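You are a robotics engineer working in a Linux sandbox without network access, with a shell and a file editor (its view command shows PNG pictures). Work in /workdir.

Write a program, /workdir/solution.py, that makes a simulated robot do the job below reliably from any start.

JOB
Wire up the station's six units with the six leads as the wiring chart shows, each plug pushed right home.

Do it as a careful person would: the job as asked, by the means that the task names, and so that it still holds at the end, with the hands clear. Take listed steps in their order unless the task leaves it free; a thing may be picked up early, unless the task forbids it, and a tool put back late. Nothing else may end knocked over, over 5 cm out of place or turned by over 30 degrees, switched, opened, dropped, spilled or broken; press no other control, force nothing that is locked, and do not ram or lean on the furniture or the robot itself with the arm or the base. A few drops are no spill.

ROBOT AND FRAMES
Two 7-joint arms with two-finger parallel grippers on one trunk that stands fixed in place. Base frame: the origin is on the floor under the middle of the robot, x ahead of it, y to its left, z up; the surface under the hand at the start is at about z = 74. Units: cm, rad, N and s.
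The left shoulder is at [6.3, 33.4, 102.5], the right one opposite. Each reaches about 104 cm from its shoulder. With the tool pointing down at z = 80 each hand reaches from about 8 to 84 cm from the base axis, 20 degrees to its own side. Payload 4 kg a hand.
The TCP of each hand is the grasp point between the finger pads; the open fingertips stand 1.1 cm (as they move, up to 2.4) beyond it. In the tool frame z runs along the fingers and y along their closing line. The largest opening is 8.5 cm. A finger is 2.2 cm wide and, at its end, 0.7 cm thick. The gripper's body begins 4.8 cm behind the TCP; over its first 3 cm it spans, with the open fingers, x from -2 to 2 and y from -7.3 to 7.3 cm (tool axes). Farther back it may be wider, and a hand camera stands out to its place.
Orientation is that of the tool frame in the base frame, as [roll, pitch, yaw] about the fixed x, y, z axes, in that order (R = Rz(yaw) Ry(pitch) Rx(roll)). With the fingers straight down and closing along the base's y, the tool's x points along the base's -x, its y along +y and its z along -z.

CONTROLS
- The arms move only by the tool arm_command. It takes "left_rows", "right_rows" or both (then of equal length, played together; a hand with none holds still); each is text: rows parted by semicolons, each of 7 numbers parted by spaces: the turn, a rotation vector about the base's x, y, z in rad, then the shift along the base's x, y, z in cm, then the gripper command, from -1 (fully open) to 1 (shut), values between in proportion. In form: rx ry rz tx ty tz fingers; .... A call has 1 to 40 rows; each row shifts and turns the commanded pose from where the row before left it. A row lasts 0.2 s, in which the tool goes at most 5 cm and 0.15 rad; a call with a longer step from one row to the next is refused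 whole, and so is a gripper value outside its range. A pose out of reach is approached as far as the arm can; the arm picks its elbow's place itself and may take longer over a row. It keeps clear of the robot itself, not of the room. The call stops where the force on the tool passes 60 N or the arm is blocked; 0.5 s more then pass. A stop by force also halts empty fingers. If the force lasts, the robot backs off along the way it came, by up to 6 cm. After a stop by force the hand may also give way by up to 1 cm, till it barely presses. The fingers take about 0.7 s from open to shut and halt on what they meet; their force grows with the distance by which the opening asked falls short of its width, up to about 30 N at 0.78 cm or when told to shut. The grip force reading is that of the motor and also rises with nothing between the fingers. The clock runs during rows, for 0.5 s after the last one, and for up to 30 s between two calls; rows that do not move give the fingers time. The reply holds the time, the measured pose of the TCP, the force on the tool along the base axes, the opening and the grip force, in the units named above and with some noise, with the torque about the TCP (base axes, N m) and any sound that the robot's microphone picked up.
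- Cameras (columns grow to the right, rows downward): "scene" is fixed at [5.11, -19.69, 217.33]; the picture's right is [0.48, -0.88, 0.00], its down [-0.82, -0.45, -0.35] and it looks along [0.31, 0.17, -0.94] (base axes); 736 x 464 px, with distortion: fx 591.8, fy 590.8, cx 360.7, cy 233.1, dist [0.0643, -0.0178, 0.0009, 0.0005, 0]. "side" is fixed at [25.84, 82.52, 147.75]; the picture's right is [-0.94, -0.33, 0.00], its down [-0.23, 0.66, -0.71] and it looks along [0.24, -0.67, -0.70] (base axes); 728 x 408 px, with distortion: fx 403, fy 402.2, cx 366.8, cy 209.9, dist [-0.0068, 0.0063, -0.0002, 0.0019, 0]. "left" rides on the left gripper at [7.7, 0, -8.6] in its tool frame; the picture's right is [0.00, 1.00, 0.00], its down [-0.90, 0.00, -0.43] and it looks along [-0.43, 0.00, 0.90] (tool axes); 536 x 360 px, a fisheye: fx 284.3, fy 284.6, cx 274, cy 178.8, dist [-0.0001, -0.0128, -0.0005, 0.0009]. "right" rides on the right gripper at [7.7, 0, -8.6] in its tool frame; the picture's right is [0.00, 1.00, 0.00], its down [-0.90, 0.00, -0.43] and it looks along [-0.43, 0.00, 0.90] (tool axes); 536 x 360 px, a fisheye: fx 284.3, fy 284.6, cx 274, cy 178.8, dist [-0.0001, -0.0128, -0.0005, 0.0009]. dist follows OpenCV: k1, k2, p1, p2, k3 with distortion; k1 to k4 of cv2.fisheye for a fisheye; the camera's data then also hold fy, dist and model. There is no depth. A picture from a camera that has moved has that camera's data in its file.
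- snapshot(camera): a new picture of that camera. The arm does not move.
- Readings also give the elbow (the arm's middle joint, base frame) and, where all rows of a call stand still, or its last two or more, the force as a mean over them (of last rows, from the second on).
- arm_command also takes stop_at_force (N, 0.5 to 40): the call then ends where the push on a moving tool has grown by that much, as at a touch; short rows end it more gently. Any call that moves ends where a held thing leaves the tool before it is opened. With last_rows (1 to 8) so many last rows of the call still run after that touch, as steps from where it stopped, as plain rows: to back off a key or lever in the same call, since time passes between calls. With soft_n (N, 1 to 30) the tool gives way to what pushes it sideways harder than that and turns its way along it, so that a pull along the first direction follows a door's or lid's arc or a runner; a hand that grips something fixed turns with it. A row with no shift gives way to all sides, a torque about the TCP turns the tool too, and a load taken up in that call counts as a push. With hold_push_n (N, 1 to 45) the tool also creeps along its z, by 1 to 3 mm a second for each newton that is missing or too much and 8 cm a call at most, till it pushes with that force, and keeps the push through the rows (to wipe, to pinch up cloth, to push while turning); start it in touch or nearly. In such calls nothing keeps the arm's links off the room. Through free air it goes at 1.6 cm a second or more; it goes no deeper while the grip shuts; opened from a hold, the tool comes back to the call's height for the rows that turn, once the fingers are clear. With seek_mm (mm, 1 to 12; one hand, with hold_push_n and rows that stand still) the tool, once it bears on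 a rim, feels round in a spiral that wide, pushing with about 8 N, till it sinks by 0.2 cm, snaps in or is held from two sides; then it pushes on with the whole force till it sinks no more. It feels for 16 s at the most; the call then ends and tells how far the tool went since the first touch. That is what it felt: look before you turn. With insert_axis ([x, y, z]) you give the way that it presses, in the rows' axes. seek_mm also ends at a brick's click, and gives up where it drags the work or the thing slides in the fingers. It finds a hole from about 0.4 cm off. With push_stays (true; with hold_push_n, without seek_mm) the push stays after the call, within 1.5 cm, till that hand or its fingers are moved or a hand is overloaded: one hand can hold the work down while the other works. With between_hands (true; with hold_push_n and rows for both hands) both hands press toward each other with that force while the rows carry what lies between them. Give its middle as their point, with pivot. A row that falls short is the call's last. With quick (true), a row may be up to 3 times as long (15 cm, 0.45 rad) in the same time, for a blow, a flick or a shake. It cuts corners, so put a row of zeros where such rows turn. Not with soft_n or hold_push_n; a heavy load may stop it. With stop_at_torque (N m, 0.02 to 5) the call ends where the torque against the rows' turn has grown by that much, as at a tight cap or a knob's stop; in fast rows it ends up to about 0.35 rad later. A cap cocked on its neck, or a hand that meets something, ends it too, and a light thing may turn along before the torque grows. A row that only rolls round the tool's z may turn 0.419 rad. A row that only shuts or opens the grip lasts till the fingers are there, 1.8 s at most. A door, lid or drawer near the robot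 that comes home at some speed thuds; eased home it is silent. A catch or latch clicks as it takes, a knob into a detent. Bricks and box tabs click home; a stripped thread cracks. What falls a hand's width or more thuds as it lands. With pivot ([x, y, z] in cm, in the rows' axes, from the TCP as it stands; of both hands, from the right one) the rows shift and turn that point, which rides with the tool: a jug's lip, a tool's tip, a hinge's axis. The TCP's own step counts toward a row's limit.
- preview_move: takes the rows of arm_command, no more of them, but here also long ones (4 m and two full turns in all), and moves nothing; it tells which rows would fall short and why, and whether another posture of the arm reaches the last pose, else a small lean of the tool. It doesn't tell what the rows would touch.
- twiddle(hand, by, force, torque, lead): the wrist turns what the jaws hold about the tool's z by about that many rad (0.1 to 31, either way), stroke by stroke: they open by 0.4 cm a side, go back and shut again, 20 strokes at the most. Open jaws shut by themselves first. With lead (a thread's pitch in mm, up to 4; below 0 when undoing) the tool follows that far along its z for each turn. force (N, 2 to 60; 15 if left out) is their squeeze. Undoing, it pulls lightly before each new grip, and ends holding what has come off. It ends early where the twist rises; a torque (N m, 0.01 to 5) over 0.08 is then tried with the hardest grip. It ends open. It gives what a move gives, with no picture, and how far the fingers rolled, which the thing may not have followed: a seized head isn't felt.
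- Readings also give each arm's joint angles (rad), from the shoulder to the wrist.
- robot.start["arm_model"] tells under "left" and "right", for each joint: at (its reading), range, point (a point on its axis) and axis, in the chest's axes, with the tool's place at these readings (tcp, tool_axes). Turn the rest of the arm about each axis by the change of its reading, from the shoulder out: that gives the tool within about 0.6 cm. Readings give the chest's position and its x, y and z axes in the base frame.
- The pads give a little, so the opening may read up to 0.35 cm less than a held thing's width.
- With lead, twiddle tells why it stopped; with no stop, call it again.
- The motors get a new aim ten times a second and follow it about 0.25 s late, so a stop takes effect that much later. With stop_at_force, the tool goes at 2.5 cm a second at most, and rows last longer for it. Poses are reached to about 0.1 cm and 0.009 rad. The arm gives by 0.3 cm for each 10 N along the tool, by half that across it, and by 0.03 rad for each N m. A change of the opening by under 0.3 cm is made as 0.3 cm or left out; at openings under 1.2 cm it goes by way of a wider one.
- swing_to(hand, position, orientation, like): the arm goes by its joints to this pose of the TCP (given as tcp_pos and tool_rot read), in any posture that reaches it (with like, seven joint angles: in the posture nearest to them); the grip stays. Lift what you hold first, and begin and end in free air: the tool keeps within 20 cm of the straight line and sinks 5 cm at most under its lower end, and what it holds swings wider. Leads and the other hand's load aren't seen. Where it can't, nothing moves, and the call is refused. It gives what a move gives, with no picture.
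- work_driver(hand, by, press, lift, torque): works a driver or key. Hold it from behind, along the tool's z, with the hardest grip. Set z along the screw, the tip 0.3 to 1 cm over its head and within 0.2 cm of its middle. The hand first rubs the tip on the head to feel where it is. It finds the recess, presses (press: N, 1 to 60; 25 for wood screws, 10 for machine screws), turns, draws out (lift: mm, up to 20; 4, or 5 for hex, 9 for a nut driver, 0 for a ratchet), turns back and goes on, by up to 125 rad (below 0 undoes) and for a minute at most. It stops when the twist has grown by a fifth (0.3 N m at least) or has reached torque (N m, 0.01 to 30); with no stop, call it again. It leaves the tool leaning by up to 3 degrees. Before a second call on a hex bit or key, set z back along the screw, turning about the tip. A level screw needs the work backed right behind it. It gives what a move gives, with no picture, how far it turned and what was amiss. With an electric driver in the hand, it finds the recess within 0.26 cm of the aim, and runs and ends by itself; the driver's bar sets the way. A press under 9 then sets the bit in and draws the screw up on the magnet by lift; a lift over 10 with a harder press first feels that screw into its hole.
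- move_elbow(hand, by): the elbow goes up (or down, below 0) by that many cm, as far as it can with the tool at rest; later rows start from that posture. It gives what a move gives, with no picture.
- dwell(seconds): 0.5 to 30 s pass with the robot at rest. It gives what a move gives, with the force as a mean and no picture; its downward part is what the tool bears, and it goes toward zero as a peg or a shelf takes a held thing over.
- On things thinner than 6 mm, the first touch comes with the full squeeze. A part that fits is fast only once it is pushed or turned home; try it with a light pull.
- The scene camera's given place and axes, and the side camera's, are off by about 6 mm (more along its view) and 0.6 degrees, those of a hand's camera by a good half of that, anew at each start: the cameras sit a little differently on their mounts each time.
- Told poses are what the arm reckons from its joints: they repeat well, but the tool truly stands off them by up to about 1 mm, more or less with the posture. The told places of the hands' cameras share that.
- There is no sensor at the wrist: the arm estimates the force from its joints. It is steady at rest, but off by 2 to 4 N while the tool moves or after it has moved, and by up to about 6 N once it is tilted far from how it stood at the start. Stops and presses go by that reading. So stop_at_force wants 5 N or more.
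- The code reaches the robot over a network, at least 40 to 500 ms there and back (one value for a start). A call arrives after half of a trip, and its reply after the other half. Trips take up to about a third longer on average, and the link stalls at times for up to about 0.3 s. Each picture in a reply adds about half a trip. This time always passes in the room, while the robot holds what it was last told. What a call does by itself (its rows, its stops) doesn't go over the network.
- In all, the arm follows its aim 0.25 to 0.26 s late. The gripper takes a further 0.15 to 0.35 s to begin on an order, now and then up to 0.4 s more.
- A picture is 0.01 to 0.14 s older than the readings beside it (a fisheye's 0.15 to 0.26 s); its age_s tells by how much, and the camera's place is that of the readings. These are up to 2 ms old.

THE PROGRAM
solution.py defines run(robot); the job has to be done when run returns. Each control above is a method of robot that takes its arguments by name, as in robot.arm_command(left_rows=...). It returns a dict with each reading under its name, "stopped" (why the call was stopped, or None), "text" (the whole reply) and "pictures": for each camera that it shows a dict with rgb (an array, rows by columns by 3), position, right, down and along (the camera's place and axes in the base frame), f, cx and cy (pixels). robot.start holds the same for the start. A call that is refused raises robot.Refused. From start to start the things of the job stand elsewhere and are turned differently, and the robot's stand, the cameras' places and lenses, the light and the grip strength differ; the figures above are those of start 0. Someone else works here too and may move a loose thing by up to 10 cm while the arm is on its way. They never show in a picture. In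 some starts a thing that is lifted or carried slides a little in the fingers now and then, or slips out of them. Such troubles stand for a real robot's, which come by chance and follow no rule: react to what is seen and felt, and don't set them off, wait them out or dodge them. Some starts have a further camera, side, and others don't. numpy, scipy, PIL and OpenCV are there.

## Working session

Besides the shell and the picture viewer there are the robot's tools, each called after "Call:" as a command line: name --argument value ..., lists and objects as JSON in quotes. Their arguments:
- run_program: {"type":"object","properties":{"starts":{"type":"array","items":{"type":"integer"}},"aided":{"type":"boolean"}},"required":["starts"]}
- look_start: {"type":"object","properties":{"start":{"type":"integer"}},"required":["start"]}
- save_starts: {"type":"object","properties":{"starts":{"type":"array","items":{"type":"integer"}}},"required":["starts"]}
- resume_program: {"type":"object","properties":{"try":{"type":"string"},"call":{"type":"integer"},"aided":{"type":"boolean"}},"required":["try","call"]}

Start 0 reads:
t: 0.0
left_tcp_pos: [47.64, 37.99, 108.93]
left_tool_rot: [-3.141, 0.001, 3.141]
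left_ft_force: [0.0, 0.0, 0.0]
left_ft_torque: [0.0, 0.0, 0.0]
left_grip_width: 8.53
left_grasp_force: 0.0
left_joint angles: [0.651, 0.384, 1.154, 1.449, -0.351, 1.532, -2.655]
left_elbow: [19.49, 23.78, 141.31]
right_tcp_pos: [45.06, -8.88, 103.3]
right_tool_rot: [3.142, -0.002, -3.141]
right_ft_force: [0.0, 0.0, 0.0]
right_ft_torque: [0.0, 0.0, 0.0]
right_grip_width: 8.53
right_grasp_force: 0.0
right_joint angles: [0.241, 0.417, -0.469, 1.421, 0.188, 1.349, 2.424]
right_elbow: [22.39, -29.6, 141.09]
chest position: [-0.02, -0.02, 102.5]
chest axes: [[1.0, 0.0, 0.0], [0.0, 1.0, 0.0], [0.0, 0.0, 1.0]]
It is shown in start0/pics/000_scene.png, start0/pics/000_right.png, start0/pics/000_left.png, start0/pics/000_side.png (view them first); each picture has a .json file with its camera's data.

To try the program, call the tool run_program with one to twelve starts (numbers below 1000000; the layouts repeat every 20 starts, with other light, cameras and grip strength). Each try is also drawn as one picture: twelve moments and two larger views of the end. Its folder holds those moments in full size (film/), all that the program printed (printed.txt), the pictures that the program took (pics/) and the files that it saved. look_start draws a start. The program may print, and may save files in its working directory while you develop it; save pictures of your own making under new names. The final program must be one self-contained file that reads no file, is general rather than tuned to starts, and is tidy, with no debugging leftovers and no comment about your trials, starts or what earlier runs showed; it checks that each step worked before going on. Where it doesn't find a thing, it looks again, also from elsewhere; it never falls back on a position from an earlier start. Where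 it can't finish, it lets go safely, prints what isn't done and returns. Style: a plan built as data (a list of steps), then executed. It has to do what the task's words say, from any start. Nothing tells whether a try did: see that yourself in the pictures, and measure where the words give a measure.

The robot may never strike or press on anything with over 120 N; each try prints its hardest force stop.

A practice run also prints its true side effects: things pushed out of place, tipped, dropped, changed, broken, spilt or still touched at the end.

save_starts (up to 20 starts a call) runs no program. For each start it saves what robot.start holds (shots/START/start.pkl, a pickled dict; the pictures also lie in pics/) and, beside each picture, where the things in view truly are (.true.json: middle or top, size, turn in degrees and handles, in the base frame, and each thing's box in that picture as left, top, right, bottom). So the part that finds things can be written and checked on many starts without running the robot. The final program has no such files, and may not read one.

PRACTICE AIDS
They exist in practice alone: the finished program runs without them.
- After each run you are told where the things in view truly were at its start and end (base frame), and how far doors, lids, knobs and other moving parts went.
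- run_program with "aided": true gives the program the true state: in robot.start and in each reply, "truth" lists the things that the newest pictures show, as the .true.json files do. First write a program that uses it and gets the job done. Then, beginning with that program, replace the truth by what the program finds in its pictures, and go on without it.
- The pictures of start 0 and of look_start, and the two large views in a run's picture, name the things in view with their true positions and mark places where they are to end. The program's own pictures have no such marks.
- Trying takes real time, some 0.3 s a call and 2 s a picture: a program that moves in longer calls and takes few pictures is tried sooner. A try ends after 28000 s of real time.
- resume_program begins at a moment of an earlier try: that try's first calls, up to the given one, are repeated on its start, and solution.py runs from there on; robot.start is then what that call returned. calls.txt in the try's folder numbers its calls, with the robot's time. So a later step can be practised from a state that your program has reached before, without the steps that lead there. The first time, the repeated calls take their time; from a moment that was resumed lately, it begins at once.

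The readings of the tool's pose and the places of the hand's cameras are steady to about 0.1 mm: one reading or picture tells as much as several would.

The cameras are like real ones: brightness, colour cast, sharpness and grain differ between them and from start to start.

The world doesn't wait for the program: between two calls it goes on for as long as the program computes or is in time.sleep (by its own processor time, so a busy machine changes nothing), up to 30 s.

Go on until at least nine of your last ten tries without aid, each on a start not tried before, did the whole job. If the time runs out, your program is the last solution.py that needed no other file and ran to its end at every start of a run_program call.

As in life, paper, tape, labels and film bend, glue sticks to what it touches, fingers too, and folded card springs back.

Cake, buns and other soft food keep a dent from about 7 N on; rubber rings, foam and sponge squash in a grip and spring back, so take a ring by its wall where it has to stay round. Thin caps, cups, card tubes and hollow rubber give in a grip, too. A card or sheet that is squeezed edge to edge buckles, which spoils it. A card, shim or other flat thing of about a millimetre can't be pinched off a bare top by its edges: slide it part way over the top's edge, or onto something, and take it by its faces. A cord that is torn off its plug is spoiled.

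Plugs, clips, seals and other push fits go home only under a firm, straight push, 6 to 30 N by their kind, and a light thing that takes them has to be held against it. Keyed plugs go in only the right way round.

```bash
cd /workdir; ls -laR . | head -60; nproc; free -g; python3 -c "import cv2, scipy, numpy; print(cv2.__version__, scipy.__version__, numpy.__version__)"; pip list 2>/dev/null | head -80
```

```text
.:
total 16
drwxr-xr-x  4 agent agent 4096 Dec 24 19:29 .
drwxr-xr-x 22 root  root  4096 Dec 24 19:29 ..
drwxr-xr-x  2 agent agent 4096 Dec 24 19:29 pics
drwxr-xr-x  3 agent agent 4096 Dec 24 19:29 start0

./pics:
total 8
drwxr-xr-x 2 agent agent 4096 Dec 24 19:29 .
drwxr-xr-x 4 agent agent 4096 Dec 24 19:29 ..

./start0:
total 12
drwxr-xr-x 3 agent agent 4096 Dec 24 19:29 .
drwxr-xr-x 4 agent agent 4096 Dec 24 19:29 ..
drwxr-xr-x 2 agent agent 4096 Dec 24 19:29 pics

./start0/pics:
total 1560
drwxr-xr-x 2 agent agent   4096 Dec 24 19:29 .
drwxr-xr-x 3 agent agent   4096 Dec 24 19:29 ..
-rw-r--r-- 1 agent agent    269 Jan  1  1970 000_left.json
-rw-r--r-- 1 agent agent 321459 Jan  1  1970 000_left.png
-rw-r--r-- 1 agent agent    270 Jan  1  1970 000_right.json
-rw-r--r-- 1 agent agent 298277 Jan  1  1970 000_right.png
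-rw-r--r-- 1 agent agent    273 Jan  1  1970 000_scene.json
-rw-r--r-- 1 agent agent 500937 Jan  1  1970 000_scene.png
-rw-r--r-- 1 agent agent    276 Jan  1  1970 000_side.json
-rw-r--r-- 1 agent agent 445924 Jan  1  1970 000_side.png
2
               total        used        free      shared  buff/cache   available
Mem:               3           0           3           0           0           3
Swap:              0           0           0
4.12.0 1.16.1 2.3.5
```

View /workdir/start0/pics/000_scene.png

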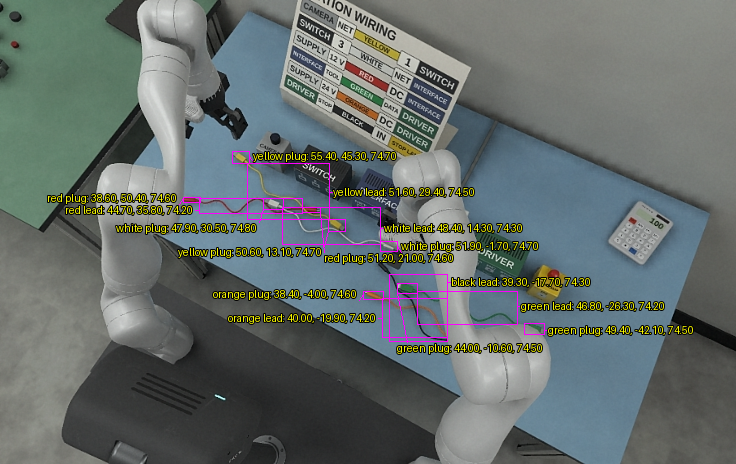

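View /workdir/start0/pics/000_right.png

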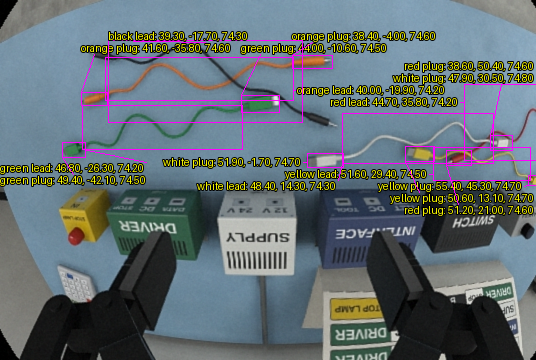

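View /workdir/start0/pics/000_left.png

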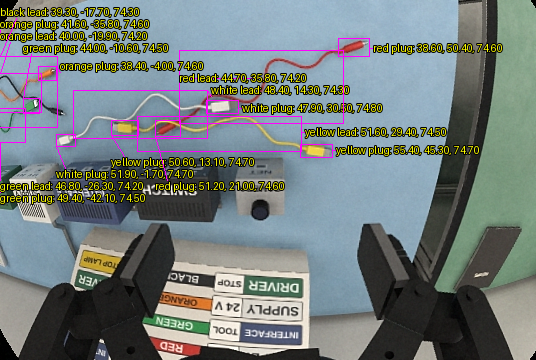

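View /workdir/start0/pics/000_side.png

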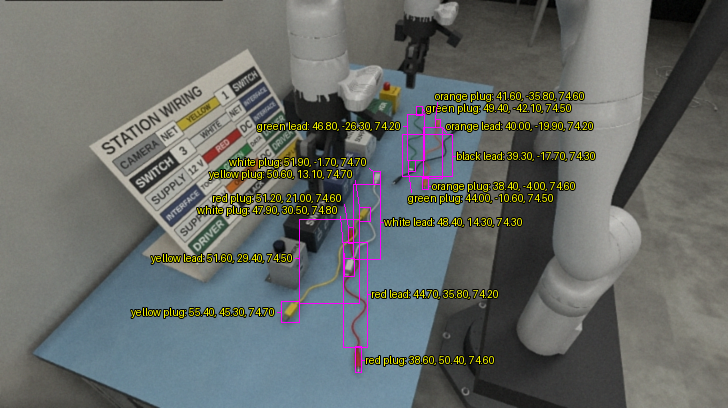

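Call:
save_starts --starts '[0,1,2,3,4,5,6,7,8,9,10,11,12,13,14,15,16,17,18,19]'

```text
shots/0: start.pkl, pics/000_scene.true.json, pics/000_right.true.json, pics/000_left.true.json, pics/000_side.true.json
shots/1: start.pkl, pics/000_scene.true.json, pics/000_right.true.json, pics/000_left.true.json, pics/000_side.true.json
shots/2: start.pkl, pics/000_scene.true.json, pics/000_right.true.json, pics/000_left.true.json, pics/000_side.true.json
shots/3: start.pkl, pics/000_scene.true.json, pics/000_right.true.json, pics/000_left.true.json, pics/000_side.true.json
shots/4: start.pkl, pics/000_scene.true.json, pics/000_right.true.json, pics/000_left.true.json, pics/000_side.true.json
shots/5: start.pkl, pics/000_scene.true.json, pics/000_right.true.json, pics/000_left.true.json, pics/000_side.true.json
shots/6: start.pkl, pics/000_scene.true.json, pics/000_right.true.json, pics/000_left.true.json, pics/000_side.true.json
shots/7: start.pkl, pics/000_scene.true.json, pics/000_right.true.json, pics/000_left.true.json, pics/000_side.true.json
shots/8: start.pkl, pics/000_scene.true.json, pics/000_right.true.json, pics/000_left.true.json, pics/000_side.true.json
shots/9: start.pkl, pics/000_scene.true.json, pics/000_right.true.json, pics/000_left.true.json, pics/000_side.true.json
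shots/10: start.pkl, pics/000_scene.true.json, pics/000_right.true.json, pics/000_left.true.json, pics/000_side.true.json
shots/11: start.pkl, pics/000_scene.true.json, pics/000_right.true.json, pics/000_left.true.json, pics/000_side.true.json
shots/12: start.pkl, pics/000_scene.true.json, pics/000_right.true.json, pics/000_left.true.json, pics/000_side.true.json
shots/13: start.pkl, pics/000_scene.true.json, pics/000_right.true.json, pics/000_left.true.json, pics/000_side.true.json
shots/14: start.pkl, pics/000_scene.true.json, pics/000_right.true.json, pics/000_left.true.json, pics/000_side.true.json
shots/15: start.pkl, pics/000_scene.true.json, pics/000_right.true.json, pics/000_left.true.json, pics/000_side.true.json
shots/16: start.pkl, pics/000_scene.true.json, pics/000_right.true.json, pics/000_left.true.json, pics/000_side.true.json
shots/17: start.pkl, pics/000_scene.true.json, pics/000_right.true.json, pics/000_left.true.json, pics/000_side.true.json
shots/18: start.pkl, pics/000_scene.true.json, pics/000_right.true.json, pics/000_left.true.json, pics/000_side.true.json
shots/19: start.pkl, pics/000_scene.true.json, pics/000_right.true.json, pics/000_left.true.json, pics/000_side.true.json
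```

```bash
cd /workdir; cat start0/pics/*.json; python3 --version; python3 -c "import PIL; print(PIL.__version__)"; python3 -c "import matplotlib" ; python3 -c "import sklearn"; python3 -c "import torch"; python3 -c "import skimage"; fc-list | head; which gcc g++ cc
```

```text
{"position": [40.04, 38.01, 117.62], "right": [0.0001, 1.0, -0.0002], "down": [0.9021, 0.0, 0.4316], "along": [0.4316, -0.0003, -0.9021], "f": 284.3, "cx": 274.0, "cy": 178.8, "fy": 284.6, "dist": [-0.0001, -0.0128, -0.0005, 0.0009], "model": "fisheye", "age_s": 0.243}{"position": [37.47, -8.84, 112.01], "right": [0.001, 1.0, 0.0006], "down": [0.9033, -0.0011, 0.4291], "along": [0.4291, 0.0001, -0.9033], "f": 284.3, "cx": 274.0, "cy": 178.8, "fy": 284.6, "dist": [-0.0001, -0.0128, -0.0005, 0.0009], "model": "fisheye", "age_s": 0.191}{"position": [5.11, -19.69, 217.33], "right": [0.4762, -0.8793, 0.0], "down": [-0.8221, -0.4453, -0.3547], "along": [0.3119, 0.1689, -0.935], "f": 591.8, "cx": 360.7, "cy": 233.1, "fy": 590.8, "dist": [0.0643, -0.0178, 0.0009, 0.0005, 0], "model": "radial", "age_s": 0.094}{"position": [25.84, 82.52, 147.75], "right": [-0.9431, -0.3324, 0.0], "down": [-0.2331, 0.6615, -0.7128], "along": [0.2369, -0.6723, -0.7013], "f": 403.0, "cx": 366.8, "cy": 209.9, "fy": 402.2, "dist": [-0.0068, 0.0063, -0.0002, 0.0019, 0], "model": "radial", "age_s": 0.074}Python 3.13.15
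12.3.0Traceback (most recent call last):
  File "<string>", line 1, in <module>
    import matplotlib
ModuleNotFoundError: No module named 'matplotlib'
Traceback (most recent call last):
  File "<string>", line 1, in <module>
    import sklearn
ModuleNotFoundError: No module named 'sklearn'
Traceback (most recent call last):
  File "<string>", line 1, in <module>
    import torch
ModuleNotFoundError: No module named 'torch'
Traceback (most recent call last):
  File "<string>", line 1, in <module>
    import skimage
ModuleNotFoundError: No module named 'skimage'
bash: fc-list: command not found
which: no gcc in (/usr/local/sbin:/usr/local/bin:/usr/sbin:/usr/bin:/sbin:/bin)
which: no g++ in (/usr/local/sbin:/usr/local/bin:/usr/sbin:/usr/bin:/sbin:/bin)
which: no cc in (/usr/local/sbin:/usr/local/bin:/usr/sbin:/usr/bin:/sbin:/bin)
```

```bash
cd /workdir; ls -la shots/0 shots/0/pics; cat shots/0/pics/000_scene.true.json; echo; python3 -c "
import pickle
s=pickle.load(open('shots/0/start.pkl','rb'))
for k,v in s.items():
    if k=='pictures':
        for c,p in v.items(): print(c,{a:(b if a!='rgb' else b.shape) for a,b in p.items()})
    else: print(k,v)
"
```

```text
shots/0:
total 3020
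drwxr-xr-x  3 agent agent    4096 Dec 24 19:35 .
drwxr-xr-x 22 agent agent    4096 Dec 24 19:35 ..
drwxr-xr-x  2 agent agent    4096 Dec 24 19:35 pics
-rw-r--r--  1 agent agent 3078783 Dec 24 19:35 start.pkl

shots/0/pics:
total 1552
drwxr-xr-x 2 agent agent   4096 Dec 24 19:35 .
drwxr-xr-x 3 agent agent   4096 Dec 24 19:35 ..
-rw-r--r-- 1 agent agent    269 Jan  1  1970 000_left.json
-rw-r--r-- 1 agent agent 312716 Jan  1  1970 000_left.png
-rw-r--r-- 1 agent agent   2783 Jan  1  1970 000_left.true.json
-rw-r--r-- 1 agent agent    270 Jan  1  1970 000_right.json
-rw-r--r-- 1 agent agent 289330 Jan  1  1970 000_right.png
-rw-r--r-- 1 agent agent   2790 Jan  1  1970 000_right.true.json
-rw-r--r-- 1 agent agent    273 Jan  1  1970 000_scene.json
-rw-r--r-- 1 agent agent 496069 Jan  1  1970 000_scene.png
-rw-r--r-- 1 agent agent   2773 Jan  1  1970 000_scene.true.json
-rw-r--r-- 1 agent agent    276 Jan  1  1970 000_side.json
-rw-r--r-- 1 agent agent 440793 Jan  1  1970 000_side.png
-rw-r--r-- 1 agent agent   2802 Jan  1  1970 000_side.true.json
{"time_s": 0.0, "things": [{"name": "yellow lead", "centre": [51.6, 29.4, 74.5], "corners": [[51.0, 15.4, 74.7], [51.0, 15.4, 74.7], [55.0, 42.9, 74.7], [55.0, 42.9, 74.7]], "top_z": 75.1, "box": [247, 163, 329, 219]}, {"name": "yellow plug", "centre": [55.4, 45.3, 74.7], "size": [1.5, 1.4, 5.1], "yaw": -8.0, "tilt": 90, "foot_top_z": [74.0, 75.4], "box": [232, 151, 249, 163]}, {"name": "yellow plug", "centre": [50.6, 13.1, 74.7], "size": [1.5, 1.4, 5.1], "yaw": 172.0, "tilt": 90, "foot_top_z": [74.0, 75.4], "box": [328, 219, 345, 231]}, {"name": "white lead", "centre": [48.4, 14.3, 74.3], "corners": [[48.2, 28.1, 74.7], [51.6, 0.6, 74.7], [51.6, 0.6, 74.7], [48.2, 28.1, 74.7]], "top_z": 74.7, "box": [282, 207, 380, 244]}, {"name":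 "white plug", "centre": [47.9, 30.5, 74.8], "size": [1.5, 1.4, 5.1], "yaw": 6.0, "tilt": 91, "foot_top_z": [74.0, 75.5], "box": [263, 198, 283, 209]}, {"name": "white plug", "centre": [51.9, -1.7, 74.7], "size": [1.5, 1.4, 5.1], "yaw": -173.0, "tilt": 90, "foot_top_z": [74.0, 75.4], "box": [380, 241, 397, 251]}, {"name": "red lead", "centre": [44.7, 35.8, 74.2], "corners": [[39.5, 48.3, 74.6], [50.3, 23.1, 74.6], [50.3, 23.1, 74.6], [39.5, 48.3, 74.6]], "top_z": 74.6, "box": [199, 198, 302, 213]}, {"name": "red plug", "centre": [38.6, 50.4, 74.6], "size": [1.2, 1.2, 5.0], "yaw": 23.0, "tilt": 90, "foot_top_z": [74.0, 75.2], "box": [183, 197, 200, 202]}, {"name": "red plug", "centre": [51.2, 21.0, 74.6], "size": [1.2, 1.2, 5.0], "yaw": -157.0, "tilt": 90, "foot_top_z": [74.0, 75.2], "box": [302, 207, 320, 212]}, {"name": "green lead", "centre": [46.8, -26.3, 74.2], "corners": [[44.4, -12.9, 74.5], [49.1, -39.8, 74.6], [49.1, -39.8, 74.6], [44.4, -12.9, 74.5]], "top_z": 74.6, "box": [417, 291, 517, 324]}, {"name": "green plug", "centre": [44.0, -10.6, 74.5], "size": [1.7, 1.1, 4.9], "yaw": 10.0, "tilt": 90, "foot_top_z": [74.0, 75.1], "box": [397, 283, 417, 293]}, {"name": "green plug", "centre": [49.4, -42.1, 74.5], "size": [1.7, 1.1, 4.9], "yaw": -170.0, "tilt": 90, "foot_top_z": [74.0, 75.1], "box": [524, 323, 544, 334]}, {"name": "orange lead", "centre": [40.0, -19.9, 74.2], "corners": [[38.7, -6.2, 74.6], [41.4, -33.5, 74.6], [41.4, -33.5, 74.6], [38.7, -6.2, 74.6]], "top_z": 74.6, "box": [382, 298, 447, 337]}, {"name": "orange plug", "centre": [38.4, -4.0, 74.6], "size": [1.2, 1.2, 5.0], "yaw": 6.0, "tilt": 90, "foot_top_z": [74.0, 75.2], "box": [363, 291, 383, 299]}, {"name": "orange plug", "centre": [41.6, -35.8, 74.6], "size": [1.2, 1.2, 5.0], "yaw": -174.0, "tilt":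 90, "foot_top_z": [74.0, 75.2]}, {"name": "black lead", "centre": [39.3, -17.7, 74.3], "corners": [[36.1, -31.1, 74.5], [36.1, -31.1, 74.5], [45.4, -4.9, 74.5], [45.4, -4.9, 74.5]], "top_z": 74.6, "box": [389, 274, 447, 341]}]}
stopped None
text t: 0.0
left_tcp_pos: [47.64, 37.99, 108.93]
left_tool_rot: [-3.141, 0.001, 3.141]
left_ft_force: [0.0, 0.0, 0.0]
left_ft_torque: [0.0, 0.0, 0.0]
left_grip_width: 8.53
left_grasp_force: 0.0
left_joint angles: [0.651, 0.384, 1.154, 1.449, -0.351, 1.532, -2.655]
left_elbow: [19.49, 23.78, 141.31]
right_tcp_pos: [45.06, -8.88, 103.3]
right_tool_rot: [3.142, -0.002, -3.141]
right_ft_force: [0.0, 0.0, 0.0]
right_ft_torque: [0.0, 0.0, 0.0]
right_grip_width: 8.53
right_grasp_force: 0.0
right_joint angles: [0.241, 0.417, -0.469, 1.421, 0.188, 1.349, 2.424]
right_elbow: [22.39, -29.6, 141.09]
chest position: [-0.02, -0.02, 102.5]
chest axes: [[1.0, 0.0, 0.0], [0.0, 1.0, 0.0], [0.0, 0.0, 1.0]]
t 0.0
left_tcp_pos [47.64, 37.99, 108.93]
left_tool_rot [-3.141, 0.001, 3.141]
left_ft_force [0.0, 0.0, 0.0]
left_ft_torque [0.0, 0.0, 0.0]
left_grip_width 8.53
left_grasp_force 0.0
left_joint angles [0.651, 0.384, 1.154, 1.449, -0.351, 1.532, -2.655]
left_elbow [19.49, 23.78, 141.31]
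right_tcp_pos [45.06, -8.88, 103.3]
right_tool_rot [3.142, -0.002, -3.141]
right_ft_force [0.0, 0.0, 0.0]
right_ft_torque [0.0, 0.0, 0.0]
right_grip_width 8.53
right_grasp_force 0.0
right_joint angles [0.241, 0.417, -0.469, 1.421, 0.188, 1.349, 2.424]
right_elbow [22.39, -29.6, 141.09]
chest position [-0.02, -0.02, 102.5]
chest axes [[1.0, 0.0, 0.0], [0.0, 1.0, 0.0], [0.0, 0.0, 1.0]]
scene {'position': array([  5.11, -19.69, 217.33]), 'right': array([ 0.4762, -0.8793,  0.    ]), 'down': array([-0.8221, -0.4453, -0.3547]), 'along': array([ 0.3119,  0.1689, -0.935 ]), 'f': 591.8, 'cx': 360.7, 'cy': 233.1, 'fy': 590.8, 'dist': array([ 0.0643, -0.0178,  0.0009,  0.0005,  0.    ]), 'model': 'radial', 'age_s': 0.094, 'rgb': (464, 736, 3)}
right {'position': array([ 37.47,  -8.84, 112.01]), 'right': array([1.e-03, 1.e+00, 6.e-04]), 'down': array([ 0.9033, -0.0011,  0.4291]), 'along': array([ 4.291e-01,  1.000e-04, -9.033e-01]), 'f': 284.3, 'cx': 274.0, 'cy': 178.8, 'fy': 284.6, 'dist': array([-0.0001, -0.0128, -0.0005,  0.0009]), 'model': 'fisheye', 'age_s': 0.191, 'rgb': (360, 536, 3)}
left {'position': array([ 40.04,  38.01, 117.62]), 'right': array([ 1.e-04,  1.e+00, -2.e-04]), 'down': array([0.9021, 0.    , 0.4316]), 'along': array([ 4.316e-01, -3.000e-04, -9.021e-01]), 'f': 284.3, 'cx': 274.0, 'cy': 178.8, 'fy': 284.6, 'dist': array([-0.0001, -0.0128, -0.0005,  0.0009]), 'model': 'fisheye', 'age_s': 0.243, 'rgb': (360, 536, 3)}
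side {'position': array([ 25.84,  82.52, 147.75]), 'right': array([-0.9431, -0.3324,  0.    ]), 'down': array([-0.2331,  0.6615, -0.7128]), 'along': array([ 0.2369, -0.6723, -0.7013]), 'f': 403.0, 'cx': 366.8, 'cy': 209.9, 'fy': 402.2, 'dist': array([-0.0068,  0.0063, -0.0002,  0.0019,  0.    ]), 'model': 'radial', 'age_s': 0.074, 'rgb': (408, 728, 3)}
arm_model {'left': {'at': [0.65083, 0.38467, 1.15401, 1.44775, -0.35133, 1.53275, -2.65447], 'range': [[-3.05433, 3.05433], [-2.19911, 2.19911], [-3.05433, 3.05433], [0.03491, 2.53073], [-3.05433, 3.05433], [-2.04204, 2.04204], [-3.05433, 3.05433]], 'point': [[6.0, 33.0, -12.84], [6.33, 33.43, 0.0], [12.99, 29.15, 19.5], [19.55, 23.84, 38.78], [38.22, 33.07, 37.79], [47.58, 38.02, 37.4], [47.61, 38.0, 20.66]], 'axis': [[0.0, 0.0, -1.0], [0.6058, 0.7956, 0.0], [0.2985, -0.2273, 0.9269], [-0.4291, 0.8355, 0.3431], [0.8827, 0.4685, -0.037], [-0.4689, 0.8833, -0.0008], [0.0013, -0.0002, -1.0]], 'slides': [False, False, False, False, False, False, False], 'tcp': [47.63, 37.99, 6.45], 'tool_axes': [[-1.0, -0.0009, -0.0013], [-0.0009, 1.0, -0.0002], [0.0013, -0.0002, -1.0]]}, 'right': {'at': [0.24103, 0.41661, -0.47002, 1.4207, 0.1878, 1.34966, 2.42374], 'range': [[-3.05433, 3.05433], [-2.19911, 2.19911], [-3.05433, 3.05433], [0.03491, 2.53073], [-3.05433, 3.05433], [-2.04204, 2.04204], [-3.05433, 3.05433]], 'point': [[6.0, -33.0, -12.84], [6.13, -33.52, 0.0], [14.55, -32.11, 19.24], [22.42, -29.59, 38.59], [37.34, -15.72, 34.12], [45.11, -8.91, 31.79], [45.08, -8.89, 15.05]], 'axis': [[0.0, 0.0, 1.0], [-0.2388, 0.9711, 0.0], [-0.393, -0.0966, -0.9144], [-0.6151, 0.7668, 0.1833], [-0.7346, -0.6418, 0.22], [-0.6578, 0.7532, 0.0011], [0.0012, -0.0005, 1.0]], 'slides': [False, False, False, False, False, False, False], 'tcp': [45.06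, -8.88, 0.84], 'tool_axes': [[-1.0, 0.0, 0.0012], [0.0, 1.0, 0.0005], [-0.0012, 0.0005, -1.0]]}}
```

```bash
cd /workdir; mkdir -p v; cat > mont.py <<'E'
import sys, cv2, numpy as np
def mont(ims, cols, scale=1.0, labels=None):
    ims=[cv2.resize(i,None,fx=scale,fy=scale,interpolation=cv2.INTER_CUBIC if scale>1 else cv2.INTER_AREA) for i in ims]
    h=max(i.shape[0] for i in ims); w=max(i.shape[1] for i in ims)
    rows=(len(ims)+cols-1)//cols
    out=np.zeros((rows*h,cols*w,3),np.uint8)
    for k,i in enumerate(ims):
        if i.ndim==2: i=cv2.cvtColor(i,cv2.COLOR_GRAY2BGR)
        r,c=divmod(k,cols); out[r*h:r*h+i.shape[0],c*w:c*w+i.shape[1]]=i
        if labels: cv2.putText(out,str(labels[k]),(c*w+4,r*h+18),0,0.6,(0,255,255),2)
    return out
if __name__=='__main__':
    out,cols,scale=sys.argv[1],int(sys.argv[2]),float(sys.argv[3])
    fs=sys.argv[4:]
    cv2.imwrite(out,mont([cv2.imread(f) for f in fs],cols,scale,[f[-28:] for f in fs]))
E
python3 mont.py v/a.png 2 1 shots/{1,2,3,4,5,6}/pics/000_scene.png
python3 mont.py v/b.png 2 1.4 shots/{0,1,2}/pics/000_{right,left}.png
```

```text
(no output)
```

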